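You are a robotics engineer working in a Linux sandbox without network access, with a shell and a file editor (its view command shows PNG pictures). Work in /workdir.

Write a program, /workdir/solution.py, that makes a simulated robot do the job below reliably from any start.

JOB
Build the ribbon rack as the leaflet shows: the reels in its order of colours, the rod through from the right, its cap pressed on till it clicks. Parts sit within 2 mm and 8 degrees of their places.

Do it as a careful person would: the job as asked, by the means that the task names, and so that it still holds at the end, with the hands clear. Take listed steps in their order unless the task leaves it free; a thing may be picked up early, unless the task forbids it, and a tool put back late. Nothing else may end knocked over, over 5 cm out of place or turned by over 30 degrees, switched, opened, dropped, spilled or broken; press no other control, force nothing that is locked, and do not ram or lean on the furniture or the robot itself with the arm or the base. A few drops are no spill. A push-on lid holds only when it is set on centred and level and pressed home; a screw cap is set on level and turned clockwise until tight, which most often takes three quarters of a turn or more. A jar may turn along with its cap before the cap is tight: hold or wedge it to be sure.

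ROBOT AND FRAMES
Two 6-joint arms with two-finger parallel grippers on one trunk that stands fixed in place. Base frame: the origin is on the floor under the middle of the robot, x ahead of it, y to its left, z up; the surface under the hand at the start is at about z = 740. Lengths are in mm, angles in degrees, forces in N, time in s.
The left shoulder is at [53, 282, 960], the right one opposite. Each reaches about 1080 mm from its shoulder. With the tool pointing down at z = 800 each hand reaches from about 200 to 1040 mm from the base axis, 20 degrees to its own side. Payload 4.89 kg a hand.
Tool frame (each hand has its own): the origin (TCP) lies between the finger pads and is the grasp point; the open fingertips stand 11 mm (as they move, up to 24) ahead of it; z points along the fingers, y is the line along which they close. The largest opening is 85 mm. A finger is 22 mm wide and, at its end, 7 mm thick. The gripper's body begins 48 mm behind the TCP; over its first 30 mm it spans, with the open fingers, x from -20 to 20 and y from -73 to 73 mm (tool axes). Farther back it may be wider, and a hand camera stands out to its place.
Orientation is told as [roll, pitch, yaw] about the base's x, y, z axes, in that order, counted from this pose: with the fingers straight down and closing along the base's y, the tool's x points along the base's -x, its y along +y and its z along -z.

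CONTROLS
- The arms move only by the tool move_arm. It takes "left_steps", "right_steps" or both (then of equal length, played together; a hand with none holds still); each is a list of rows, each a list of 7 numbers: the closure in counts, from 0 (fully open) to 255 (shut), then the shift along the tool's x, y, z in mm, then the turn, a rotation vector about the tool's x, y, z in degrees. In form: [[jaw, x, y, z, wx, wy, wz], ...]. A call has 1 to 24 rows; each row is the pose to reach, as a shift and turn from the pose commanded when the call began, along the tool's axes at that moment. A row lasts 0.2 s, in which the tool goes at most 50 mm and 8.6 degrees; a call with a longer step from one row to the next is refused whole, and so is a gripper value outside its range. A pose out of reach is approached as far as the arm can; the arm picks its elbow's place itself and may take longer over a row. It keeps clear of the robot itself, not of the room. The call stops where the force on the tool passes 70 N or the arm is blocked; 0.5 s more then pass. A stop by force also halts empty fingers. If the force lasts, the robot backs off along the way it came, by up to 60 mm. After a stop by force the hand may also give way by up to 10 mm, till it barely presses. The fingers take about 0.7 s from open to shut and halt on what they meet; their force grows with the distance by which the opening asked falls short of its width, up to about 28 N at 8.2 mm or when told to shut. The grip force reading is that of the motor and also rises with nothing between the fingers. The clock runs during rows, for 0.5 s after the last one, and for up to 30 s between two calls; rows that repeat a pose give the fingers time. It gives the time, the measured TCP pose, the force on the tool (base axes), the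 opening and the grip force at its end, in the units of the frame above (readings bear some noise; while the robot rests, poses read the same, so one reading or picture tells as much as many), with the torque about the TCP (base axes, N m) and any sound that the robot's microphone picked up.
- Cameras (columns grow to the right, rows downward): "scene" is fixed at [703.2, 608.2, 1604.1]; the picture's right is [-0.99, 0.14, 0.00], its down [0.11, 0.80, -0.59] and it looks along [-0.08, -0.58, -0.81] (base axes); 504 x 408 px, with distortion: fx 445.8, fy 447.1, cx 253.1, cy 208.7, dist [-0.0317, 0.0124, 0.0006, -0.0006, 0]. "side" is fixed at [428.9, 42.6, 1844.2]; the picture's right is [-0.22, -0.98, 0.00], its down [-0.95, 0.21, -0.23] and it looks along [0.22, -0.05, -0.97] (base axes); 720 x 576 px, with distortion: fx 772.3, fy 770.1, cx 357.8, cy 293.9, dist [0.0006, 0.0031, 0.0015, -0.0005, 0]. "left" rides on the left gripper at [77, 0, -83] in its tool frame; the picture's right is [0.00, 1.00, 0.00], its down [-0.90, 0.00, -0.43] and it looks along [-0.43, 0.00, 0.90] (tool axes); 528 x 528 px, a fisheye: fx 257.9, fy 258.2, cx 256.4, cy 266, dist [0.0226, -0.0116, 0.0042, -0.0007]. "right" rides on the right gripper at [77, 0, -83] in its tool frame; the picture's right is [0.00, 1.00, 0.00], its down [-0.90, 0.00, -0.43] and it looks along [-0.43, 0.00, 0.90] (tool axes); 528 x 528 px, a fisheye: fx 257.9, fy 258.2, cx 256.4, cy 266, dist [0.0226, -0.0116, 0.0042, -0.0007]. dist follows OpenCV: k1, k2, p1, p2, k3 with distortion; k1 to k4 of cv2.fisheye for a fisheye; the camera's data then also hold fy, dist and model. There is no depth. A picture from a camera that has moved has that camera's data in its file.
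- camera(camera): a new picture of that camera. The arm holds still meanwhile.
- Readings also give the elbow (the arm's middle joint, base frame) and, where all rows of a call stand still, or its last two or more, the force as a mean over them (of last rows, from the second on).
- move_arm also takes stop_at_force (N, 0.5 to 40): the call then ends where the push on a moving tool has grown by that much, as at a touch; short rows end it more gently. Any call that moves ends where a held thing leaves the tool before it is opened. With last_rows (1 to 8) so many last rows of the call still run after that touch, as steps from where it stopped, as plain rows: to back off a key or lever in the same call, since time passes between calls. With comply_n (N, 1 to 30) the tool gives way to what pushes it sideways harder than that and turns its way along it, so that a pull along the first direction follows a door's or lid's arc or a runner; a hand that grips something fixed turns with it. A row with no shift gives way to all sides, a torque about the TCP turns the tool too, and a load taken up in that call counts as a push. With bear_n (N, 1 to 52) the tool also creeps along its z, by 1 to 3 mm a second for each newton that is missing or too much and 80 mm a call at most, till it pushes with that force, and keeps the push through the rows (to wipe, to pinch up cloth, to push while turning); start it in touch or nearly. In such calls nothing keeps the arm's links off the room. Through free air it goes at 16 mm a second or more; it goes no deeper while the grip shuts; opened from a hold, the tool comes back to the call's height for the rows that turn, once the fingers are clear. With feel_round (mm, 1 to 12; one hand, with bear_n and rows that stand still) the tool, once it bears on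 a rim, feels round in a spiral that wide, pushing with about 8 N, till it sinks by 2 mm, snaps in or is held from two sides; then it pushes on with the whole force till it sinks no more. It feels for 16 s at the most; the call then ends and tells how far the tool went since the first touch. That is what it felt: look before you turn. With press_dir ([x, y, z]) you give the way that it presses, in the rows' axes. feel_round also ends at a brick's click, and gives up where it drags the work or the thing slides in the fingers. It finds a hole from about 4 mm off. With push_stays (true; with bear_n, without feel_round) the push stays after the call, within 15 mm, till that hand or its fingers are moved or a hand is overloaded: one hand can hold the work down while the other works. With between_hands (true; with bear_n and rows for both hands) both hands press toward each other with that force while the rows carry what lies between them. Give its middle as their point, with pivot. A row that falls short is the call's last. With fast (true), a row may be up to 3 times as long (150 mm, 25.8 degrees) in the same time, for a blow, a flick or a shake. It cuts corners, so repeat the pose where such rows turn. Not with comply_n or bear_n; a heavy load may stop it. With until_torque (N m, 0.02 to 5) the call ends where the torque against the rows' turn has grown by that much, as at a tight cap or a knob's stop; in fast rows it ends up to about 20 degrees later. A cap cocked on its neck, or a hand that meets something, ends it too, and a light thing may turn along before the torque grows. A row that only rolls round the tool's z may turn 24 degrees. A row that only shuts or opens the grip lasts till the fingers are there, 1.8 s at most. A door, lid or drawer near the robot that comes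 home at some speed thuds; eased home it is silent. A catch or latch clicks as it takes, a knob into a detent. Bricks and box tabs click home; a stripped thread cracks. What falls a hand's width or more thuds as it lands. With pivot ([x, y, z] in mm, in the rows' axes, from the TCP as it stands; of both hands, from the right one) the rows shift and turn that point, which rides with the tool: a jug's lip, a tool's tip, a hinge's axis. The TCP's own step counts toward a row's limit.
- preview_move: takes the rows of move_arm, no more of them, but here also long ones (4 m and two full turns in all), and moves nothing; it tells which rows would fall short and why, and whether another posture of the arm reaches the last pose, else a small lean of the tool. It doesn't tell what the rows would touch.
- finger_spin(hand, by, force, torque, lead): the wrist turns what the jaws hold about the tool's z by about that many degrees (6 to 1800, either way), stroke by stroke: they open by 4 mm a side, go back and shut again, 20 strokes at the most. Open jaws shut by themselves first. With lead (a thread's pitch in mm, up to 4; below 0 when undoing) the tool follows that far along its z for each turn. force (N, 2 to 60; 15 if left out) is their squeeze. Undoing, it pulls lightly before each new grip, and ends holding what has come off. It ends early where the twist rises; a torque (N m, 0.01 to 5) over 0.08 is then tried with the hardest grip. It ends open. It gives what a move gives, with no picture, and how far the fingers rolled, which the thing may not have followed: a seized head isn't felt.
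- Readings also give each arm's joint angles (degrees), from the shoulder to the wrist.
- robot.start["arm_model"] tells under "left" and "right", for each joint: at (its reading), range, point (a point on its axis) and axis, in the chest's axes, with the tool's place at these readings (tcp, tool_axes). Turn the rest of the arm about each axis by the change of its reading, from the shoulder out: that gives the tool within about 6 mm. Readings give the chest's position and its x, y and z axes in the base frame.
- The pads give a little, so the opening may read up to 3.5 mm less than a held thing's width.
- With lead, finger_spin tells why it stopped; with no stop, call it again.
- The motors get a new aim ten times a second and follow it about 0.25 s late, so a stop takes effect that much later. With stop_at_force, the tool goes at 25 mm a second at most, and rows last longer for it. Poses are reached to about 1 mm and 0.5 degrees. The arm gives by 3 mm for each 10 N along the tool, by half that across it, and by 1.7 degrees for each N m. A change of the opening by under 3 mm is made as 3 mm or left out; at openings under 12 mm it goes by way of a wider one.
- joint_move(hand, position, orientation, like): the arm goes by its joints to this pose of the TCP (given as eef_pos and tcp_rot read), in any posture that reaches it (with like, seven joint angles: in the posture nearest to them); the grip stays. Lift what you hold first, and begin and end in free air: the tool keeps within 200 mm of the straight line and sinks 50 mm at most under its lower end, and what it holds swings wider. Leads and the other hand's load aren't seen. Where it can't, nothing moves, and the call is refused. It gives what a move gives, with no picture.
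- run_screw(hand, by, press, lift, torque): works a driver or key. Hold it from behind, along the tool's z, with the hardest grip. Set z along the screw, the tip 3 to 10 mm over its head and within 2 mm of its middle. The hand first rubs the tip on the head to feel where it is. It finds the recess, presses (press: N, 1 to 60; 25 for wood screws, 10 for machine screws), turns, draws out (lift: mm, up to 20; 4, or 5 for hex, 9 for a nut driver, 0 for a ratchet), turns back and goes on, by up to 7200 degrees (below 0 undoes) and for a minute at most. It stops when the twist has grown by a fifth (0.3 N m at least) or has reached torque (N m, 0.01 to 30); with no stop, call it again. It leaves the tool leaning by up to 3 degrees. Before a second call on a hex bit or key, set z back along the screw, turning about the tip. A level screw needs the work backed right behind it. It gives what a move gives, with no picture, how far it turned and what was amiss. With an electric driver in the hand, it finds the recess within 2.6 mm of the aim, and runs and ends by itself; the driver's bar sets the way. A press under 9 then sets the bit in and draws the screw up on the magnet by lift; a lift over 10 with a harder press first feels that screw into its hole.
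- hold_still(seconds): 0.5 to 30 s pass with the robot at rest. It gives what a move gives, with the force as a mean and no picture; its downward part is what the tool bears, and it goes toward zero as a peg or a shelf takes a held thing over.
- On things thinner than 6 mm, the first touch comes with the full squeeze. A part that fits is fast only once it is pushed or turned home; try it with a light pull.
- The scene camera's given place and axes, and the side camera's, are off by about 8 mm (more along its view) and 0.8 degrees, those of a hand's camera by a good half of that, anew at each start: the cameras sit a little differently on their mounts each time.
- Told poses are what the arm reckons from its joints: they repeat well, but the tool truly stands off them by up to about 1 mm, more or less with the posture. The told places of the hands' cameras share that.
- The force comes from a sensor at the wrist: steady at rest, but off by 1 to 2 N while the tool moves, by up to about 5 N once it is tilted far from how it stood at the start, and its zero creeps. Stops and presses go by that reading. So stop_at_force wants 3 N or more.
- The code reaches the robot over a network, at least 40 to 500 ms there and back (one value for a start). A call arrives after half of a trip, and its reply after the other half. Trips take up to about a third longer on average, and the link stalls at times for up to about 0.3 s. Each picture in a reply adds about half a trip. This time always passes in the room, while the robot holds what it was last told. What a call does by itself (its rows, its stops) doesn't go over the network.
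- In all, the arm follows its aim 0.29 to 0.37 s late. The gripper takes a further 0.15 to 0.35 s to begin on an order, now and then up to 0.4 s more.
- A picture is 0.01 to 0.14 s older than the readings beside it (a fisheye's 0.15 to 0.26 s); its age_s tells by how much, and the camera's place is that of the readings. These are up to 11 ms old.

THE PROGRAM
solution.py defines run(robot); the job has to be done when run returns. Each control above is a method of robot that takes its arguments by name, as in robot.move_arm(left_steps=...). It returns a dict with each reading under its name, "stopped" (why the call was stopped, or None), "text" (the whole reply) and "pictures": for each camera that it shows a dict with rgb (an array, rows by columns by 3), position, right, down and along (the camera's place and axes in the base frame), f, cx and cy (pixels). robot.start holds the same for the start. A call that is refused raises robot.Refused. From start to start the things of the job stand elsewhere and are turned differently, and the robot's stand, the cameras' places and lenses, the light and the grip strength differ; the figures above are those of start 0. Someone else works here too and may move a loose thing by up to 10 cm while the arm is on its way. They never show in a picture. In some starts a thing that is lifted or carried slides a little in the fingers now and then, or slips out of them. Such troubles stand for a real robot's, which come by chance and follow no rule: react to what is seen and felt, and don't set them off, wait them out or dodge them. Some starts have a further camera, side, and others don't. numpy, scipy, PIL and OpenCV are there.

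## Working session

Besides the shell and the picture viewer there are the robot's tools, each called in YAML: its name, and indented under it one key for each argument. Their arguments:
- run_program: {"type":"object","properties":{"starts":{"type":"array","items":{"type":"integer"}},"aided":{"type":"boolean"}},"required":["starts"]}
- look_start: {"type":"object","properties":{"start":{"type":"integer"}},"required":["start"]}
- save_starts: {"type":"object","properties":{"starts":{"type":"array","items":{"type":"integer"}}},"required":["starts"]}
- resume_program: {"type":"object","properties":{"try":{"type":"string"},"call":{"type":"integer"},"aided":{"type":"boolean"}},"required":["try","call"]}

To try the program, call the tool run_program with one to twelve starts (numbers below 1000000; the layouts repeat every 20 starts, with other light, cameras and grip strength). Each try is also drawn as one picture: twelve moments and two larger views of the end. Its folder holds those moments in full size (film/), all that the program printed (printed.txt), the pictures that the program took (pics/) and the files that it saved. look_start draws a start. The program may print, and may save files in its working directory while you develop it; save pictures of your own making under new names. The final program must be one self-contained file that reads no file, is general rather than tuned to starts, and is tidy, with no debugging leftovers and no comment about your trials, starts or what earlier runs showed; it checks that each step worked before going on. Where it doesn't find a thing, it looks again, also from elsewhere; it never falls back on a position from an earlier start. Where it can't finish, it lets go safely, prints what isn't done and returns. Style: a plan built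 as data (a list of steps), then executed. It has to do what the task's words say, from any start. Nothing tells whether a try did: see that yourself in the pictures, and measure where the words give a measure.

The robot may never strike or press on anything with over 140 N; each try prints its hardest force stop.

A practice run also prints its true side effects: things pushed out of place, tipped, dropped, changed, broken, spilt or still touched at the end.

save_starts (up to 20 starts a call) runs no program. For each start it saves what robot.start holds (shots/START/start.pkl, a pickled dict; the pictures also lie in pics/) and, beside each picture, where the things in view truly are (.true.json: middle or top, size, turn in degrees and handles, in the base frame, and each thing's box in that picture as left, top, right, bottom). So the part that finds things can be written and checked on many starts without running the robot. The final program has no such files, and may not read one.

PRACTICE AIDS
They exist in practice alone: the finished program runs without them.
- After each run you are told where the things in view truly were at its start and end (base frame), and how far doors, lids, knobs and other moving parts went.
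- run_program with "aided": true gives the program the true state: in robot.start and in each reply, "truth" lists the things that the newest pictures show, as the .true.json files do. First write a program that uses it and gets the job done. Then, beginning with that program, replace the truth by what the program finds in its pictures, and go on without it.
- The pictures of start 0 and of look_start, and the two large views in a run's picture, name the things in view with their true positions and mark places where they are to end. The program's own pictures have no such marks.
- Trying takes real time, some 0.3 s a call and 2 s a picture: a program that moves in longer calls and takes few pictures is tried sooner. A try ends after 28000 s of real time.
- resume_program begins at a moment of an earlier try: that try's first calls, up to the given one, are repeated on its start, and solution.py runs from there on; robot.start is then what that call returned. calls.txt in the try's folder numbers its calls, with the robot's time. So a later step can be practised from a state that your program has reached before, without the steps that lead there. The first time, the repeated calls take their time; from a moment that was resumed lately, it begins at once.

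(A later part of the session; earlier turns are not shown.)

```bash
cd /workdir && cat src/00_head.py src/10_geometry.py src/20_parts.py
```

```text
"""Builds the ribbon rack: cheeks, dividers, reels, rod, cap and ruler.

Each part has a known shape. It is found by fitting that shape to the hand
cameras' pictures, taken with a grip that also suits its seat, measured in the
fingers beside the rack, and let in under a force guard. A part that is not
where it was, or that leaves the fingers, is searched for and taken again.
The job itself is the list PLAN at the end of the file.
"""
import collections
import contextlib
import functools
import itertools
import re
from dataclasses import dataclass, field, replace

import cv2
import numpy as np
from numpy.linalg import norm
from scipy.ndimage import maximum_filter1d
from scipy.optimize import least_squares, linear_sum_assignment
from scipy.spatial.transform import Rotation

TABLE = 740.0


class Setback(Exception):
    """Something did not go as planned; the step may be tried again."""


# --------------------------------------------------------------------------
# Poses (4 x 4 matrices, mm and degrees)
# --------------------------------------------------------------------------
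X, Y, Z = np.eye(3)


def pose(at=(0, 0, 0), axes=None):
    out = np.eye(4)
    out[:3, 3] = at
    if axes is not None:
        out[:3, :3] = axes
    return out


def turn(axis, degrees):
    return pose(axes=rotation(np.asarray(axis, float) * degrees))


def rotation(vector):
    return cv2.Rodrigues(np.radians(np.asarray(vector, float)))[0]


def rotation_vector(axes):
    return Rotation.from_matrix(axes[:3, :3]).as_rotvec(degrees=True)


def inverse(T):
    return pose(-T[:3, :3].T @ T[:3, 3], T[:3, :3].T)


def place(T, points):
    return np.asarray(points, float) @ T[:3, :3].T + T[:3, 3]


def shifted(T, by):
    return pose(by) @ T


def nudged(T, step, about=(0, 0, 0)):
    """T shifted by step[:3] and turned by step[3:] about a point, in its own axes."""
    axes = rotation(step[3:6])
    return T @ pose(step[:3] + about - axes @ about, axes)


def between(A, B, share):
    spin = rotation_vector(A[:3, :3].T @ B[:3, :3])
    return pose(A[:3, 3] + share * (B[:3, 3] - A[:3, 3]), A[:3, :3] @ rotation(share * spin))


def gap(A, B):
    """Distance and angle between two poses."""
    cosine = (np.sum(A[:3, :3] * B[:3, :3]) - 1) / 2
    return norm(A[:3, 3] - B[:3, 3]), np.degrees(np.arccos(np.clip(cosine, -1, 1)))


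def unit(v):
    return v / (norm(v, axis=-1, keepdims=True) + 1e-12)


def heading(T):
    return np.degrees(np.arctan2(T[1, 0], T[0, 0]))


def wrap(degrees):
    return (degrees + 180) % 360 - 180


def rolled_like(T, other):
    """T turned about its x axis so that its y axis is nearest to another's."""
    return T @ turn(X, np.degrees(np.arctan2(T[:3, 2] @ other[:3, 1], T[:3, 1] @ other[:3, 1])))


def on_table(x, y, yaw, height=0.0):
    return pose((x, y, TABLE + height)) @ turn(Z, yaw)


# --------------------------------------------------------------------------
# Shapes: convex solids for hiding and collisions, sampled edges for fitting
# --------------------------------------------------------------------------
ALONG_X = pose(axes=np.array([Y, Z, X]).T)


def arc(radius, centre=(0, 0), start=0, end=360, step=10):
    a = np.radians(np.arange(start, end + (end - start < 360), step))
    return np.c_[np.cos(a), np.sin(a)] * radius + centre


def rectangle(x0, x1, y0, y1):
    return np.array([(x0, y0), (x1, y0), (x1, y1), (x0, y1)], float)


class Shape:
    def __init__(self, spacing=3.0):
        self.spacing, self.solids, self.rows, self.hulls = spacing, [], [], []
        self.gleaming = False       # whether the edges drawn next are of polished metal

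    def edge(self, a, b, n1, n2, sharp=True):
        a, b = np.array(a, float), np.array(b, float)
        count = max(1, int(norm(b - a) / self.spacing + 0.41))
        for share in (np.arange(count) + 0.5) / count:
            self.rows.append([*(a + share * (b - a)), *unit(b - a), *n1, *n2, sharp, self.gleaming])

    def mark(self, outline, z, up=1, frame=pose()):
        """A closed line on a flat face: the rim of a hole or a printed ring."""
        ring = place(frame, np.c_[outline, np.full(len(outline), z)])
        normal = frame[:3, 2] * up
        for a, b in zip(ring, np.roll(ring, -1, 0)):
            self.edge(a, b, normal, normal)
        return self

    def prism(self, outline, z0, z1, frame=pose(), rims=(True, True), ribs=True, lowest=-np.inf):
        """A convex outline (counter-clockwise), drawn out along the frame's z."""
        low, high = (place(frame, np.c_[outline, np.full(len(outline), z)]) for z in (z0, z1))
        up = frame[:3, 2]
        sides = unit(np.cross(np.roll(low, -1, 0) - low, up))
        normals = np.vstack([sides, -up, up])
        offsets = np.r_[np.sum(sides * low, 1), -up @ low[0], up @ high[0]]
        corners = np.vstack([low, high])
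        middle = corners.mean(0)
        self.solids.append((normals, offsets, middle, norm(corners - middle, axis=1).max()))
        self.hulls.append(corners)
        for i, side in enumerate(sides):
            j = (i + 1) % len(sides)
            raised = max(low[i, 2], low[j, 2]) > lowest
            if rims[0] and raised:
                self.edge(low[i], low[j], side, -up)
            if rims[1] and raised:
                self.edge(high[i], high[j], side, up)
            if ribs and low[i, 2] > lowest:
                self.edge(low[i], high[i], sides[i - 1], side, sides[i - 1] @ side < 0.8)
        return self

    def box(self, x0, x1, y0, y1, z0, z1, **options):
        return self.prism(rectangle(x0, x1, y0, y1), z0, z1, **options)

    def add(self, other, at):
        back = at[:3, :3].T
        self.rows += list(np.c_[place(at, other.points), other.tangents @ back, other.n1 @ back, other.n2 @ back,
                                other.sharp, other.shiny])
        self.solids += [(normals @ back, offsets + normals @ back @ at[:3, 3], place(at, middle), radius)
                        for normals, offsets, middle, radius in other.solids]
        self.hulls += [place(at, hull) for hull in other.hulls]
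        return self

    def done(self):
        rows = np.array(self.rows)
        self.points, self.tangents, self.n1, self.n2 = (rows[:, i:i + 3] for i in (0, 3, 6, 9))
        self.sharp, self.shiny = rows[:, 12] > 0, rows[:, 13] > 0
        self.corners = np.vstack(self.hulls)
        self.lows, self.highs = np.array([(hull.min(0), hull.max(0)) for hull in self.hulls]).transpose(1, 0, 2)
        self.low, self.high = self.corners.min(0), self.corners.max(0)
        self.middle = (self.low + self.high) / 2
        self.radius = norm(self.corners - self.middle, axis=1).max()
        return self

    def distance(self, points):
        """Least distance of each point from the solids (below 0 inside)."""
        return np.min([(points @ n.T - d).max(-1) for n, d, _, _ in self.solids], 0)

    def filling(self, solids, count=90):
        """Points spread through some of the solids."""
        chance = np.random.default_rng(0)
        corners = np.vstack([self.hulls[i] for i in solids])
        points = chance.uniform(corners.min(0), corners.max(0), (40 * count, 3))
        inside = [(points @ self.solids[i][0].T < self.solids[i][1]).all(1) for i in solids]
        return points[np.any(inside, 0)][:count]

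    def hides(self, points, eye, grown=-0.15):
        """Which points have a solid between them and the eye."""
        hidden = np.zeros(len(points), bool)
        rays = eye - points
        length = norm(rays, axis=1) + 1e-9
        for normals, offsets, middle, radius in self.solids:
            near = np.flatnonzero(norm(np.cross(middle - points, rays), axis=1) < (radius + 3) * length)
            if len(near):
                speed = rays[near] @ normals.T
                at = (offsets + grown - points[near] @ normals.T) / np.where(speed == 0, 1e-12, speed)
                enter = np.where(speed < 0, at, 0).max(1)
                leave = np.where(speed >= 0, at, 1).min(1)
                hidden[near] |= enter < leave
        return hidden

    def outline(self, eye):
        """Indices of the edge samples that show from the eye."""
        rays = unit(eye - self.points)
        f1, f2 = np.sum(rays * self.n1, 1), np.sum(rays * self.n2, 1)
        shown = np.flatnonzero(np.where(self.sharp, np.maximum(f1, f2) > 0.12, f1 * f2 < 0))
        return shown[~self.hides(self.points[shown], eye)]


def clearance(moving, poses, fixed, at, reach=12.0):
    """Least distance between a shape at any of some poses and another shape, up to reach."""
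    relative = inverse(at) @ np.asarray(poses)
    centres = (moving.lows + moving.highs) / 2 @ relative[:, :3, :3].transpose(0, 2, 1) + relative[:, None, :3, 3]
    halves = (moving.highs - moving.lows) / 2 @ np.abs(relative[:, :3, :3]).transpose(0, 2, 1) + reach
    relative = relative[((centres + halves > fixed.low) & (centres - halves < fixed.high)).all(2).any(1)]
    least = reach
    if not len(relative):
        return least
    for solid, other, frames in ((fixed, moving, relative), (moving, fixed, np.linalg.inv(relative))):
        points = (other.points @ frames[:, :3, :3].transpose(0, 2, 1) + frames[:, None, :3, 3]).reshape(-1, 3)
        points = points[((points > solid.low - reach) & (points < solid.high + reach)).all(1)]
        near = ((points > solid.lows[:, None] - reach) & (points < solid.highs[:, None] + reach)).all(2)
        for i in np.flatnonzero(near.any(1)):
            normals, offsets = solid.solids[i][:2]
            least = min(least, (points[near[i]] @ normals.T - offsets).max(1).min())
    return least


# --------------------------------------------------------------------------
# The kit. Rack axes: x along the rod from left to right, y to the back, z up.
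# Every part is drawn as it sits in the rack.
# --------------------------------------------------------------------------
PITCH = 31.8
AXIS_Y, AXIS_Z, ROD_Z = 13.0, 50.0, 49.4
SLOT_FLOOR, BASE_TOP, CRADLE_TOP = 8.0, 20.0, 36.0
CHEEK_X, CHEEK_FACE = 113.3, 117.8
PEG_X, PEG_Y, PEG_TOP = 90.0, -39.5, 30.0
ROD_LENGTH, KNOB_LENGTH, CAP_LENGTH = 254.0, 18.0, 22.0
HOLDER_SLOTS = [(46 * i - 69, 45 * j, 5) for i in range(4) for j in (-1, 1)]
ACROSS = turn(Z, 90)
EITHER_WAY = pose(), turn(Z, 180)


def base_shape():
    shape = Shape(4).box(-127, 127, -53, 53, 0, BASE_TOP)
    slots = [((i - 2.5) * PITCH, 2.9) for i in range(6)] + [(-CHEEK_X, 4.9), (CHEEK_X, 4.9)]
    for x, half in slots:
        shape.mark(rectangle(x - half, x + half, AXIS_Y - 24.4, AXIS_Y + 24.4), BASE_TOP)
    for bay, side in itertools.product(range(-3, 4), (1, -1)):
        wedge = np.array([(8.2, BASE_TOP), (24, BASE_TOP), (24, CRADLE_TOP - 0.2)])[::side]
        shape.prism(wedge * (side, 1) + (AXIS_Y, 0), bay * PITCH - 12, bay * PITCH + 12, ALONG_X,
                    lowest=BASE_TOP + 0.1)
    for x in (-PEG_X, PEG_X):
        shape.prism(arc(2.7, (x, PEG_Y), step=30), BASE_TOP, PEG_TOP, rims=(False, True))
    return shape.done()


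def add_plate(shape, thickness, height, at=(0, 0, 0)):
    frame = pose(at) @ ALONG_X
    outline = np.vstack([[(-24.07, 0), (24.07, 0)], arc(24.07, (0, height - 24), 0, 180)])
    shape.prism(outline, -thickness / 2, thickness / 2, frame)
    for side in (1, -1):
        shape.mark(arc(4.75, (0, 42), step=30), side * thickness / 2, side, frame)
    return shape


def reel_shape():
    shape = Shape(4).prism(arc(25.6), -9.8, 9.8, ALONG_X)
    for side in (1, -1):
        shape.prism(arc(27), *sorted((9.8 * side, 11 * side)), ALONG_X, rims=(side < 0, side > 0), ribs=False)
        shape.mark(arc(11, step=20), side * 11, side, ALONG_X)
        shape.mark(arc(6, step=30), side * 11, side, ALONG_X)
    return shape.done()


def cap_shape():
    shape = Shape().prism(arc(11.1, step=15), 2 - CAP_LENGTH, 0, ALONG_X, rims=(False, True))
    shape.prism(arc(9, step=15), -CAP_LENGTH, 2 - CAP_LENGTH, ALONG_X, rims=(True, False), ribs=False)
    return shape.mark(arc(4.2, step=30), 0, 1, ALONG_X).done()


def knob_shape():
    shape = Shape().prism(arc(11, step=15), 0, KNOB_LENGTH - 2, ALONG_X, rims=(True, False))
    return shape.prism(arc(9, step=15), KNOB_LENGTH - 2, KNOB_LENGTH, ALONG_X, rims=(False, True), ribs=False).done()


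def rod_shape():
    shape = knob_shape()
    shape.spacing, shape.gleaming = 6, True
    shape.prism(arc(4, step=22.5), 6 - ROD_LENGTH, 0, ALONG_X, rims=(False, False))
    shape.prism(arc(1.5, step=60), -ROD_LENGTH, 6 - ROD_LENGTH, ALONG_X, rims=(True, False), ribs=False)
    return shape.done()


def ruler_shape():
    shape = Shape(4).box(-100, 100, -9, 9, 0, 10)
    for x, (z, up) in itertools.product((-PEG_X, PEG_X), ((10, 1), (0, -1))):
        shape.mark(arc(3.5, (x, 0), step=20), z, up)
    return shape.done()


def holder_shape(plates=()):
    shape = Shape(5).box(-90, 90, -80, 80, 0, 15)
    for at in plates:
        add_plate(shape, 6, 68, at)
    return shape.done()


def stand_shape():
    shape = Shape(5).box(-91, 91, -12, 12, 0, 4)
    for x, y in itertools.product((-85, 85), (-8.2, 8.2)):
        shape.box(x - 6, x + 6, y - 3.8, y + 3.8, 4, 22)
    return shape.done()


def room_shape():
    """The leaflet on its easel, the wall and the sill, from the middle of the leaflet's foot."""
    across = pose(axes=np.array([X, Z, -Y]).T)
    shape = Shape(10)
    for z in np.arange(0, 260, 26):
        step = np.array([(0.57 * z, z), (195, z), (195, z + 26), (0.57 * (z + 26), z + 26)])
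        shape.prism(step, -210, 210, across, ribs=False)
    shape.spacing = 60
    return shape.box(195, 400, -700, 700, 0, 900).box(135, 200, -700, 700, 255, 380).done()


def fingertip(opening):
    """How far the fingertips stand ahead of the TCP."""
    return float(np.interp(opening, (0, 13, 35, 53, 70, 85), (24, 24.3, 23.3, 20.7, 16.5, 11)))


@functools.lru_cache(maxsize=None)
def gripper_shape(opening, camera=True):
    tip, g = fingertip(opening), opening / 2
    shape = Shape(4)
    for side in (1, -1):
        def mirrored(points):
            return (np.array(points, float) * (side, 1))[::side]
        shape.spacing = 3
        shape.prism(mirrored(rectangle(g, g + 7, tip - 38, tip)), -11, 11, ALONG_X)
        shape.prism(mirrored(rectangle(g + 7, g + 13.5, tip - 42, tip - 7)), -8, 8, ALONG_X)
        shape.spacing = 5
        linkage = cv2.convexHull(np.float32([(g + 1, tip - 38), (g + 13, tip - 38), (g + 34, tip - 44),
                                             (70, -72), (70, -96), (7, -96), (7, -64)]))[:, 0]
        shape.prism(mirrored(linkage), -19, 19, ALONG_X)
    shape.prism(np.array([(-43, -103), (43, -103), (43, -80), (22, -47), (-22, -47), (-43, -80)]), -16, 16, ALONG_X)
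    shape.spacing = 7
    shape.box(-57, -28, -19, 19, -122, -82)
    if camera:
        across = pose(axes=np.array([X, Z, -Y]).T)
        housing = np.array([(37, -130), (76, -118), (102, -106), (92, -84), (72, -70), (37, -116)])
        shape.prism(housing, -14, 14, across)
    shape.spacing = 12
    return shape.prism(arc(39, step=20), -200, -102).done()


# Colour ranges against the table's: (red over blue), (green over both), (lightness), as logarithms.
PAINTS = {
    "table": ((-0.22, 0.17), (-0.07, 0.07), (-0.9, 0.6)),
    "paper": ((0.15, 0.55), (-0.08, 0.1), (0.08, 2)),
    "wood": ((0.4, 1.7), (-0.05, 0.22), (-1.3, 2)),
    "pale": ((0.4, 1.15), (-0.02, 0.17), (-0.9, 2)),
    "dark": ((0.38, 1.5), (-0.2, 0.05), (-3, -0.05)),
    "brass": ((0.35, 1.8), (0.04, 0.5), (-0.7, 2)),
}
WHITE = 0.28                        # white's red over blue, against the table's
RIBBONS = {"red": -26, "orange": 4, "yellow": 27, "green": 90, "blue": -175, "purple": -112, "pink": -52}  # hues

# How far a fit may shift (mm) and turn (degrees) a pose along each axis.
RESTING = np.array([4, 4, 0.5, 0.2, 0.2, 4])
LOOSE = np.array([4, 4, 4, 6, 6, 6])
PINCHED = np.array([4, 0.8, 4, 1.5, 8, 1.5])
SETTLED = np.array([1, 1, 0.5, 0.2, 0.2, 0.5])
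CLAMPED = np.array([4, 0.01, 4, 0.01, 8, 0.01])
BEDDED = np.array([4, 0.8, 4, 0.5, 1, 0.5])
SEATED = np.array([2, 0.4, 0.4, 0.6, 0.8, 0.8])


@dataclass(eq=False)
class Pinch:
    """A way to take a part: the pads close along the y axis of a frame that lies in it."""
    width: float
    face: tuple                     # x and z ranges over which the pads can bear
    holds: list                     # x, z and how far the fingertips reach past there; the best first
    onto: list                      # the poses in which a part that is held so is put down
    frame: np.ndarray = field(default_factory=pose)
    flips: tuple = (0, 180)         # turns of the tool about its own axis
    slack: int = 18                 # how much wider than the part the fingers open to take it

    @property
    def wide(self):
        return min(85, self.width + self.slack)

    @property
    def loose(self):
        return self.width + 6


@dataclass(eq=False)
class Kind:
    shape: Shape
    rests: list                     # the poses in which it can lie on a table, the usual one first
    pinches: list = ()              # the first one suits its seat; the others get it out of awkward places
    painted: tuple = (0,)           # which of its solids show its paint
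    round: bool = False             # the same all round its x axis
    twins: tuple = (pose(),)        # the ways round in which it is the same
    approach: tuple = (0, 0, 20)    # from its seat to where it is lined up
    leans: tuple = (0,)             # angles about its x at which it can go in
    short: float = 1.0              # it may be let go this far short of its seat
    track: tuple = (0,)             # how far along the rod from its seat it may be found
    play: float = 0.0               # and how far from it it still counts as seated
    sway: tuple = (0,)              # angles at which it may lean in its slot
    slip: np.ndarray = field(default_factory=lambda: PINCHED)       # its leeway in the fingers
    bulk: Shape = None              # what of it no other part can pass through
    filling: np.ndarray = field(init=False)

    def __post_init__(self):
        self.bulk, self.filling = self.bulk or self.shape, self.shape.filling(self.painted)


def lying(height, tilt=90):
    return pose((0, 0, height)) @ turn(Y, -tilt)


def rolled(height, roll=90):
    return pose((0, 0, height)) @ turn(X, roll)


def plate_kind(thickness, height, grips):
    half, middle = thickness / 2, height / 2
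    flat, erect, on_edge = lying(half), pose(), rolled(24)
    pinches = [Pinch(48, (-half, half, 1, height - 24), [(0, z, 5) for z in grips], [flat, erect]),
               Pinch(height, (-half, half, -6, 6), [(0, 0, 5)], [flat], rolled(middle)),
               Pinch(thickness, (-24, 24, 0, height - 8), [(0, middle, 0), (0, middle, -12)], [erect, on_edge], ACROSS)]
    return Kind(add_plate(Shape(), thickness, height).done(), [flat, erect, on_edge], pinches, twins=EITHER_WAY,
                approach=(0, 0, 44), short=6, play=1, sway=(0, -2, 2, -4, 4))


def reel_kind():
    flat, on_rim = lying(11), lying(27, 0)
    pinches = [Pinch(54, (-11, 11, 0, 0), [(0, 0, 12), (0, 0, 7)], [flat, on_rim]),
               Pinch(22, (-19, 19, -19, 19), [(0, 0, 4), (0, 0, -8)], [on_rim], ACROSS)]
    return Kind(reel_shape(), [flat, on_rim], pinches, round=True, twins=EITHER_WAY, approach=(0, 0, 72), short=7,
                track=(0, -1.5, 1.5, -3, 3), play=2.5)


def rod_kind():
    in_stand, on_top = lying(20, 0), lying(11, 1.6)
    pinches = [Pinch(8, (-240, -2, 0, 0), [(x, 0, 10) for x in (-58, -72, -90)], [on_top], flips=(0,)),
               Pinch(8, (-240, -2, 0, 0), [(x, 0, 8) for x in (-105, -125, -80, -150, -45, -25)], [on_top])]
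    return Kind(rod_shape(), [in_stand, on_top], pinches, round=True, approach=(ROD_LENGTH + 12, 0, 0),
                leans=(0, 20, -20), short=121, track=range(0, 200, 3), play=1, slip=CLAMPED, bulk=knob_shape())


def cap_kind():
    rests = [lying(0, -90), lying(11, 0), lying(CAP_LENGTH)]
    pinches = [Pinch(22, (-20, 0, 0, 0), [(-13, 0, 8), (-13, 0, 4)], rests),
               Pinch(22, (-7, 7, -7, 7), [(0, 0, 6), (0, 0, 1)], rests[1:2], shifted(ACROSS, -11 * X))]
    return Kind(cap_shape(), rests, pinches, round=True, approach=(-28, 0, 0), leans=(0, 20, -20), short=10,
                track=range(0, -16, -2), play=1, slip=BEDDED)


def ruler_kind():
    toppling, overturned = [rolled(16, 45)], tuple(rolled(10, 180) @ way for way in EITHER_WAY)
    pinches = [Pinch(18, (-95, 95, 0.5, 10), [(x, 9, 5) for x in (0, -30, 30)], [pose()]),
               Pinch(10, (-95, 95, -9, 9), [(x, 0, 0) for x in (0, -30, 30)], toppling, rolled(5))]
    return Kind(ruler_shape(), [pose(), rolled(9)], pinches, twins=EITHER_WAY + overturned,
                approach=(0, 0, 22), leans=(0, 5, -5), short=6.5)


BASE = Kind(base_shape(), [pose()], [Pinch(48, (-12, 12, 21, 35), [(0, 28, 6)], [pose()], pose(AXIS_Y * Y))])
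CHEEK = plate_kind(9, 78, (38, 42, 34, 24, 14))
DIVIDER = plate_kind(5, 66, (35, 38, 31, 24, 14))
REEL, ROD, CAP, RULER = reel_kind(), rod_kind(), cap_kind(), ruler_kind()
FULL_HOLDER = Kind(holder_shape(HOLDER_SLOTS), [pose()], painted=range(1, 9))
HOLDER = Kind(holder_shape(), [pose()])
STAND = Kind(stand_shape(), [pose()])
ROOM = Kind(room_shape(), [pose()])


@dataclass(eq=False)
class Thing:
    name: str
    kind: Kind
    paint: str = None
    pose: np.ndarray = None         # where it is, or was last seen
    leeway: np.ndarray = None       # how it is free to move there; None while it is lost
    home: np.ndarray = None         # its place in the rack, from when its turn has come
    seat: np.ndarray = None         # just how it sits there, once it does
    spurned: list = field(default_factory=list)     # tool poses with which taking it has failed

    @property
    def shape(self):
        return self.kind.shape

    @property
    def middle(self):
        return place(self.pose, self.shape.middle)
```

```bash
cd /workdir && cat src/40_arm.py src/50_bench.py
```

```text
# --------------------------------------------------------------------------
# Arms
# --------------------------------------------------------------------------
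DOWN = np.diag([-1.0, 1.0, -1.0])
MIRROR = np.diag([1.0, -1.0, 1.0, 1.0])
FOOT = np.array([60.0, -420.0, 960.0])          # of the right arm; the left one is its mirror image
UPPER_ARM, FOREARM, WRIST_SIDE, WRIST_LINK, HAND_LENGTH = 425.0, 392.0, 134.0, 100.0, 242.0
LINK_RADIUS = 62.0
STAND_CORNER = np.array([150.0, 805.0])         # x and z of the front edge of the robot's own stand
BOWL = np.array([-Z] + [(*(r * p), -np.sqrt(1 - r * r)) for r in (0.6, 0.95) for p in arc(1, step=45)])
SHUT = 255


class Link:
    """The robot's controls and its newest readings."""

    def __init__(self, robot):
        self.robot, self.readings = robot, dict(robot.start)
        self.clicked = False

    def call(self, control, **arguments):
        try:
            reply = getattr(self.robot, control)(**arguments)
        except self.robot.Refused as refusal:
            raise Setback(f"the robot refused a call: {refusal}") from None
        self.readings.update(reply)
        self.clicked |= bool(re.search("heard.*(click|snap)", reply["text"]))
        return reply


@dataclass
class Posture:
    roll: float                     # the last joint's angle
    strain: float                   # grows toward the limits of reach; 1 at the limit
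    joints: np.ndarray              # points along the forearm and the wrist


def wrist_axes(at, z):
    """For the right arm: the wrist's middle, the arm's sideways axis and the wrist link's direction."""
    wrist = at - HAND_LENGTH * z
    x, y, _ = wrist - FOOT
    swing = np.arctan2(y, x) - np.arcsin(min(1.0, WRIST_SIDE / np.hypot(x, y)))
    side = np.array([-np.sin(swing), np.cos(swing), 0])
    return wrist, side, unit(np.cross(z, side))


def spaced(start, goals, mm):
    """The way through some poses in steps that suit a row."""
    path = []
    for goal in goals:
        distance, angle = gap(start, goal)
        count = int(max(distance / mm, angle / 6.8, 0.001) + 0.9999)
        path += [between(start, goal, (i + 1) / count) for i in range(count)]
        start = goal
    return path


class Hand:
    def __init__(self, link, side):
        self.link, self.side = link, side
        self.mount, self.offset = pose(), np.zeros(3)
        self.jaw = 0
        self.load = None            # the thing in the fingers
        self.held = None            # its pose in the tool's frame
        self.pinch = None           # how it is held
        self.backing = False        # it stands behind the rod's knob

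    def reading(self, name):
        return self.link.readings[f"{self.side}_{name}"]

    @property
    def tool(self):
        axes = Rotation.from_euler("xyz", self.reading("tcp_rot"), degrees=True).as_matrix() @ DOWN
        return pose(self.reading("eef_pos") + self.offset, axes)

    @property
    def width(self):
        return self.reading("width")

    @property
    def busy(self):
        return self.backing or self.load is not None

    @property
    def shape(self):
        return gripper_shape(round(85 * (1 - self.jaw / SHUT) if self.load is None else self.width))

    def sided(self, tool):
        """Turns a pose of the right hand into this hand's, and back."""
        return MIRROR @ tool @ MIRROR if self.side == "left" else tool

    def posture(self, tool):
        tool = self.sided(tool)
        x, z = tool[:3, 0], tool[:3, 2]
        wrist, side, link = wrist_axes(tool[:3, 3], z)
        end = wrist - WRIST_LINK * link - WRIST_SIDE * side
        span = min(norm(end - FOOT), UPPER_ARM + FOREARM)
        along = (UPPER_ARM ** 2 - FOREARM ** 2 + span ** 2) / (2 * span)
        toward = unit(end - FOOT)
        elbow = FOOT + along * toward + np.sqrt(max(UPPER_ARM ** 2 - along ** 2, 0)) * np.cross(toward, side)
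        roll = np.degrees(np.arctan2(np.cross(x, link) @ z, -link @ x))
        joints = np.array([wrist + 50 * z, wrist, wrist - WRIST_LINK * link, end, (2 * end + elbow) / 3])
        off_the_stand = max(1, (joints[:, ::2] - STAND_CORNER).max(1).min())
        strain = max(abs(roll) / 168, (norm(end - FOOT) - 400) / 400, 265 / span, z @ side / 0.96, z @ side / -0.8,
                     260 / norm((wrist - FOOT)[:2]), (LINK_RADIUS + 15) / off_the_stand)
        return Posture(roll, strain, joints * self.sided(pose((1, 1, 1)))[:3, 3])

    def sweep(self, start, goal):
        """Poses on the straight way between two, turning as the wrist can."""
        first, last = self.posture(start).roll, self.posture(goal).roll
        start, goal = self.sided(start), self.sided(goal)
        distance, angle = gap(start, goal)
        path = []
        for share in np.linspace(0, 1, int(max(distance / 14, abs(last - first) / 2.1, angle / 2.1)) + 2):
            at, z = (start[:3, k] + share * (goal[:3, k] - start[:3, k]) for k in (3, 2))
            z = unit(z)
            x = rotation(z * (first + share * (last - first))) @ -wrist_axes(at, z)[2]
            path.append(self.sided(pose(at, np.array([x, np.cross(z, x), z]).T)))

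    def rows(self, path):
        """As many of the path's first poses as one call takes."""
        back = inverse(self.tool)
        steps = itertools.takewhile(lambda step: gap(step, pose())[1] < 120, (back @ p for p in path[:24]))
        return [[self.jaw, *map(float, step[:3, 3]), *map(float, rotation_vector(step))] for step in steps]

    def move(self, *goals, mm=45, guard=None):
        """Goes straight through some poses. Tells whether a touch or a jam ended that early."""
        path = [*goals, goals[-1], goals[-1]]
        options = {"stop_at_force": guard} if guard else {}
        for _ in range(20):
            path = spaced(self.tool, path, mm)
            rows = self.rows(path)
            stopped = self.link.call("move_arm", **{f"{self.side}_steps": rows}, **options)["stopped"]
            if self.load:
                self.load.pose = self.tool @ self.held
            self.check_load()
            path = path[len(rows):]
            if stopped or len(path) < 2:
                return bool(stopped)
        return True

    def check_load(self):
        thing = self.load
        if thing and self.width < max(self.pinch.width - 4.5, 2):
            self.load = thing.leeway = None
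            raise Setback(f"the {thing.name} has left the {self.side} hand")

    def set_jaw(self, opening):
        self.jaw = int(np.clip(SHUT * (1 - opening / 85), 0, SHUT))

    def fingers(self, opening):
        self.set_jaw(opening)
        self.link.call("move_arm", **{f"{self.side}_steps": [[self.jaw, 0, 0, 0, 0, 0, 0]] * 2})

    def look(self):
        view = View(self, self.link.call("camera", camera=self.side)["pictures"][self.side])
        self.check_load()
        return view


# --------------------------------------------------------------------------
# The bench: what stands where, and how the hands get about and look at it
# --------------------------------------------------------------------------
PARKED = pose((420, -520, 1020), DOWN)
HEADROOM = 12.0
SHOWN = 0.55                        # share of a part's edges that show when it is there


class Bench:
    def __init__(self, robot):
        link = Link(robot)
        self.left, self.right = self.hands = Hand(link, "left"), Hand(link, "right")
        things = [Thing("leaflet", ROOM), Thing("base", BASE, "wood"), Thing("holder", HOLDER),
                  Thing("stand", STAND), Thing("rod", ROD, "dark"), Thing("cap", CAP, "dark"),
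                  Thing("ruler", RULER, "brass")]
        things += [Thing(f"{side} cheek", CHEEK, "dark") for side in ("left", "right")]
        things += [Thing(f"divider {n}", DIVIDER, "pale") for n in range(1, 7)]
        things += [Thing(f"{colour} reel", REEL, colour) for colour in RIBBONS]
        self.things = {thing.name: thing for thing in things}
        self.base, self.room = self.things["base"], self.things["leaflet"]
        self.table = None           # x and y ranges of the table top
        self.done = set()           # titles of the steps that are done

    def known(self, *without):
        placed = (t for t in self.things.values() if t.pose is not None and t not in without)
        return [t for t in placed if t.leeway is not None or t is self.base]

    def riders(self, thing):
        """The parts that go with a thing: for the base, those that sit in it."""
        return [t for t in self.things.values() if t.seat is not None and thing is self.base]

    def searcher(self, thing, views):
        whole, riders = thing, self.riders(thing)
        if riders:
            shape = Shape().add(thing.shape, pose())
            for part in riders:
                shape.add(part.shape, part.seat)
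            whole = Thing("rack", Kind(shape.done(), thing.kind.rests), thing.paint)
        return Search(whole, views, self.known(thing, *riders))

    def other(self, hand):
        return self.right if hand is self.left else self.left

    def note(self, thing, at, leeway=RESTING):
        """Records where a thing is; what sits in the base goes with the base."""
        thing.pose, thing.leeway = at, leeway
        for part in self.riders(thing):
            part.pose = at @ part.seat

    def lose(self, thing):
        thing.leeway = thing.seat = None
        self.done.discard(thing.name)

    # ---- room to move ----

    def skyline(self, *without):
        """How high things stand on the table map, each made wider by the headroom."""
        heights = np.zeros(TableMap.SIZE, np.float32)
        hulls = [place(t.pose, hull) for t in self.known(*without) for hull in t.shape.hulls]
        for hull in sorted(hulls, key=lambda h: h[:, 2].max()):
            if hull[:, 2].max() < TABLE + 300:
                outline = cv2.convexHull(TableMap.cells(hull).astype(np.int32))
                cv2.fillConvexPoly(heights, outline, float(hull[:, 2].max() - TABLE))
        return TableMap.widened(heights, HEADROOM)

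    def arm_room(self, hand, tool, skyline):
        """Clearance of the arm behind a tool pose; below 0 where it does not reach."""
        posture = hand.posture(tool)
        if posture.strain > 1:
            return -1.0
        under = posture.joints[:, None] + LINK_RADIUS * BOWL
        over = under[..., 2] - TABLE - sample(skyline, TableMap.cells(under), cv2.INTER_NEAREST)
        beside = ROOM.shape.distance(place(inverse(self.room.pose), posture.joints)) - LINK_RADIUS
        return min(over.min(), beside.min()) - 8

    def clearance(self, shape, poses, *without):
        """Least distance of a shape at some poses from the known things, up to 12 mm."""
        margins = {thing: 8 * (thing is self.room) for thing in self.known(*without)}
        return min([12] + [clearance(shape, poses, t.shape, t.pose, 12 + m) - m for t, m in margins.items()])

    def travel(self, hand, goal):
        """Goes to a pose, as high over the table as the things on the way demand."""
        if not self.other(hand).busy:
            self.park(self.other(hand))
        self.cross(hand, goal)

    def park(self, hand):
        if gap(hand.tool, hand.sided(PARKED))[0] > 20:
            self.cross(hand, hand.sided(PARKED))

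    def cross(self, hand, goal):
        skyline = self.skyline(hand.load)
        points = hand.shape.points[::2]
        if hand.load:
            points = np.vstack([points, place(hand.held, hand.load.shape.points)])
        for _ in range(3):
            path = hand.sweep(hand.tool, goal)
            needs = []
            for tool in path:
                arm = hand.posture(tool).joints[:, None] + LINK_RADIUS * BOWL
                body = np.vstack([place(tool, points), arm.reshape(-1, 3)])
                ground = TABLE + sample(skyline, TableMap.cells(body), cv2.INTER_NEAREST)
                needs.append(max(0, (ground + HEADROOM - body[:, 2]).max()))
            needs = maximum_filter1d(needs, 7)
            lifts = np.minimum(np.maximum.accumulate(needs), np.maximum.accumulate(needs[::-1])[::-1])
            way = [shifted(tool, lift * Z) for tool, lift in zip(path, lifts)]
            hand.move(*way[:-1:3], way[-1], goal, mm=45)
            distance, angle = gap(hand.tool, goal)
            if distance < 3 and angle < 1.5:
                return
        raise Setback(f"the {hand.side} hand did not get where it was sent")

    # ---- looking ----

    def viewpoint(self, hand, target, distance, yaw, slant):
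        """The free pose nearest to one whose camera looks at a point along yaw, slanted from straight down."""
        skyline, options = self.skyline(), []
        for turned, leaned, farther in itertools.product(range(-180, 180, 15), (0, 12, -12, 25, 40), (0, 50)):
            tool = turn(Z, yaw + turned) @ turn(Y, 25 - slant - leaned) @ pose(axes=DOWN)
            tool = shifted(tool, target - place(tool @ CAMERA, (0, -0.1 * distance, distance + farther)))
            options.append((abs(turned) + 2 * abs(leaned) + farther, tool))
        shape, other = gripper_shape(85), self.other(hand)
        bulky = [(ROOM.shape, self.room.pose)] + [(other.shape, other.tool)] * other.busy
        for _, tool in sorted(options, key=lambda option: option[0]):
            points = place(tool, shape.points)
            over = points[:, 2] - TABLE - sample(skyline, TableMap.cells(points), cv2.INTER_NEAREST)
            if (over.min() > 15 and self.arm_room(hand, tool, skyline) > 10
                    and all(clearance(shape, [tool], *obstacle, 30) >= 30 for obstacle in bulky)):
                return tool
        raise Setback(f"the {hand.side} hand finds no place to look from")

    def look_at(self, hand, target, distance, yaw, slant):
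        hand.set_jaw(0 if hand.load else 85)
        self.travel(hand, self.viewpoint(hand, np.asarray(target, float), distance, yaw, slant))
        return hand.look()

    def overview(self, height=975):
        """Pictures of the whole table."""
        views = []
        for hand, ys in ((self.right, (-180, -460)), (self.left, (100, 380))):
            hand.set_jaw(85)
            for x, y in ((500, ys[0]), (760, ys[0]), (760, ys[1]), (500, ys[1])):
                tool = pose((x, y, height), DOWN)
                if self.room.leeway is None:
                    hand.move(tool)
                else:
                    self.travel(hand, tool)
                views.append(hand.look())
            hand.move(hand.sided(PARKED))
        return views

    def refined(self, thing, views, at, leeway):
        """A fit of a thing from a pose that is close to the true one."""
        guess = Guess(thing.shape, at, leeway, self.base.pose[:3, :3])
        fit(views, [guess], [(t.shape, t.pose) for t in self.known(thing)], (3, 2, 1.5))
        return guess

    def shows(self, thing, views, mm, degrees):
        """Tells whether the views show a thing about where it was, and if so updates its pose."""
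        guess = self.searcher(thing, views).near(thing.pose, mm, degrees, thing.leeway)
        if guess.likely:
            self.note(thing, guess.pose, thing.leeway)
            if thing is self.base:
                level = on_table(*guess.pose[:2, 3], heading(guess.pose))
                self.note(thing, self.refined(thing, views, level, SETTLED).pose)
        return guess.likely

    def sight(self, thing, views, mm=4, degrees=3):
        """Updates a thing's pose from some views; it counts as lost if they do not show it."""
        if not self.shows(thing, views, mm, degrees):
            self.lose(thing)
            raise Setback(f"the {thing.name} is not where it was")

    def in_rack(self, thing, views):
        """The best fit of a part at its place in the rack."""
        starts = (self.base.pose @ nudged(thing.home, np.array([x, 0, 0, 0, lean, 0]), 6 * Z)
                  for x in thing.kind.track for lean in thing.kind.sway)
        guess = max((self.refined(thing, views, at, SEATED) for at in starts), key=lambda guess: guess.quality)
        guess.merit, guess.leeway = SURE + guess.quality - SHOWN, LOOSE
        return guess

    def shows_in_rack(self, thing, views):
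        """Tells whether the views show a part at its place in the rack, and if so notes it there."""
        guess = self.in_rack(thing, views)
        if guess.merit > SURE:
            self.note(thing, guess.pose, LOOSE)
        return guess.merit > SURE

    def shows_held(self, hand, views):
        """Tells whether the views show the hand's load, and if so notes how it lies in the fingers."""
        thing = hand.load
        guess = self.searcher(thing, views).near(thing.pose, 4, 6, thing.kind.slip, hand.tool[:3, :3])
        if guess.likely:
            thing.pose, hand.held = guess.pose, inverse(hand.tool) @ guess.pose
        return guess.likely

    def measure(self, hand, views):
        """Finds the held part and the base; a hand over the rack stands back if its load hides too much."""
        if not self.shows_held(hand, views):
            raise Setback(f"the {hand.load.name} does not show in the fingers")
        if hand.load.kind is ROD:
            self.sight(self.base, views, 2, 1)
        elif not self.shows(self.base, views, 2, 1):
            here = hand.tool
            self.sight(self.base, [self.look_at(hand, self.base.middle, 290, heading(here) + 180, 25)], 2, 1)
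            self.travel(hand, here)

    def search(self, thing, views, rests, around=None):
        """Fits of a thing at the likeliest spots, the best first."""
        area = TableMap.area(*self.table)
        if around is not None:
            area &= TableMap.area(*np.repeat(around[:2], 2) + (-150, 150, -150, 150))
        search = self.searcher(thing, views)
        spots = search.spots(area, 16 if thing.paint is None else 5 if rests else 3)
        guesses = [search.at(spot, rests) for spot in spots + ([] if around is None else [around[:2]])]
        if around is not None and rests and thing is not self.base:
            guesses += [search.near(thing.pose, 4, 4, LOOSE), search.below(thing.pose)]
        for guess in guesses:
            guess.merit -= self.doubt(thing, guess, search)
        if thing.home is not None:
            guesses.append(self.in_rack(thing, views))
        return sorted(guesses, key=lambda guess: -guess.merit)

    def doubt(self, thing, guess, search):
        """What speaks against a fit: a wrong hue, or a place that the table or another thing takes up."""
        sunk = 0 if guess.leeway is RESTING else TABLE - place(guess.pose, thing.shape.corners)[:, 2].min()
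        slotted = thing.kind in (CHEEK, DIVIDER, RULER) and abs(guess.pose[2, 2]) > 0.9
        holders = [self.base, self.things["holder"]] if slotted else []
        others = self.known(thing, self.room, *self.riders(thing), *holders)
        overlap = -min([0] + [clearance(thing.kind.bulk, [guess.pose], t.kind.bulk, t.pose) for t in others])
        hue = search.hue_error(guess.pose, thing.paint) if thing.paint in RIBBONS else 0
        return max(0, sunk - 2) / 4 + max(0, overlap - 3) / 4 + max(0, hue - 16) / 15

    def find(self, thing):
        """Looks for a lost thing: where it was last seen, then from elsewhere, then all over the table."""
        views, around = [], None if thing.pose is None else place(thing.pose, thing.kind.filling.mean(0))
        for look in range(3 if around is None else 0, 4):
            if look < 3:
                hand = self.left if around[1] > 0 else self.right
                yaw = (0, 90, -90)[look] * (-1 if hand is self.left else 1)
                views.append(self.look_at(hand, (*around[:2], TABLE + 20), 240, yaw, 15 if look else 5))
            else:
                views, around = views + self.overview(950), None
            guesses = self.search(thing, views, thing.kind.rests, around)
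            if look and thing is not self.base and all(guess.merit < SURE + 0.5 for guess in guesses):
                guesses += self.search(thing, views, None, around)
            best = max(guesses, key=lambda guess: guess.merit + 0.1 * (guess.leeway is RESTING), default=None)
            if best and best.merit > (SURE if look else SURE + 0.3):
                return self.note(thing, best.pose, best.leeway)
        raise Setback(f"the {thing.name} is nowhere to be seen")
```

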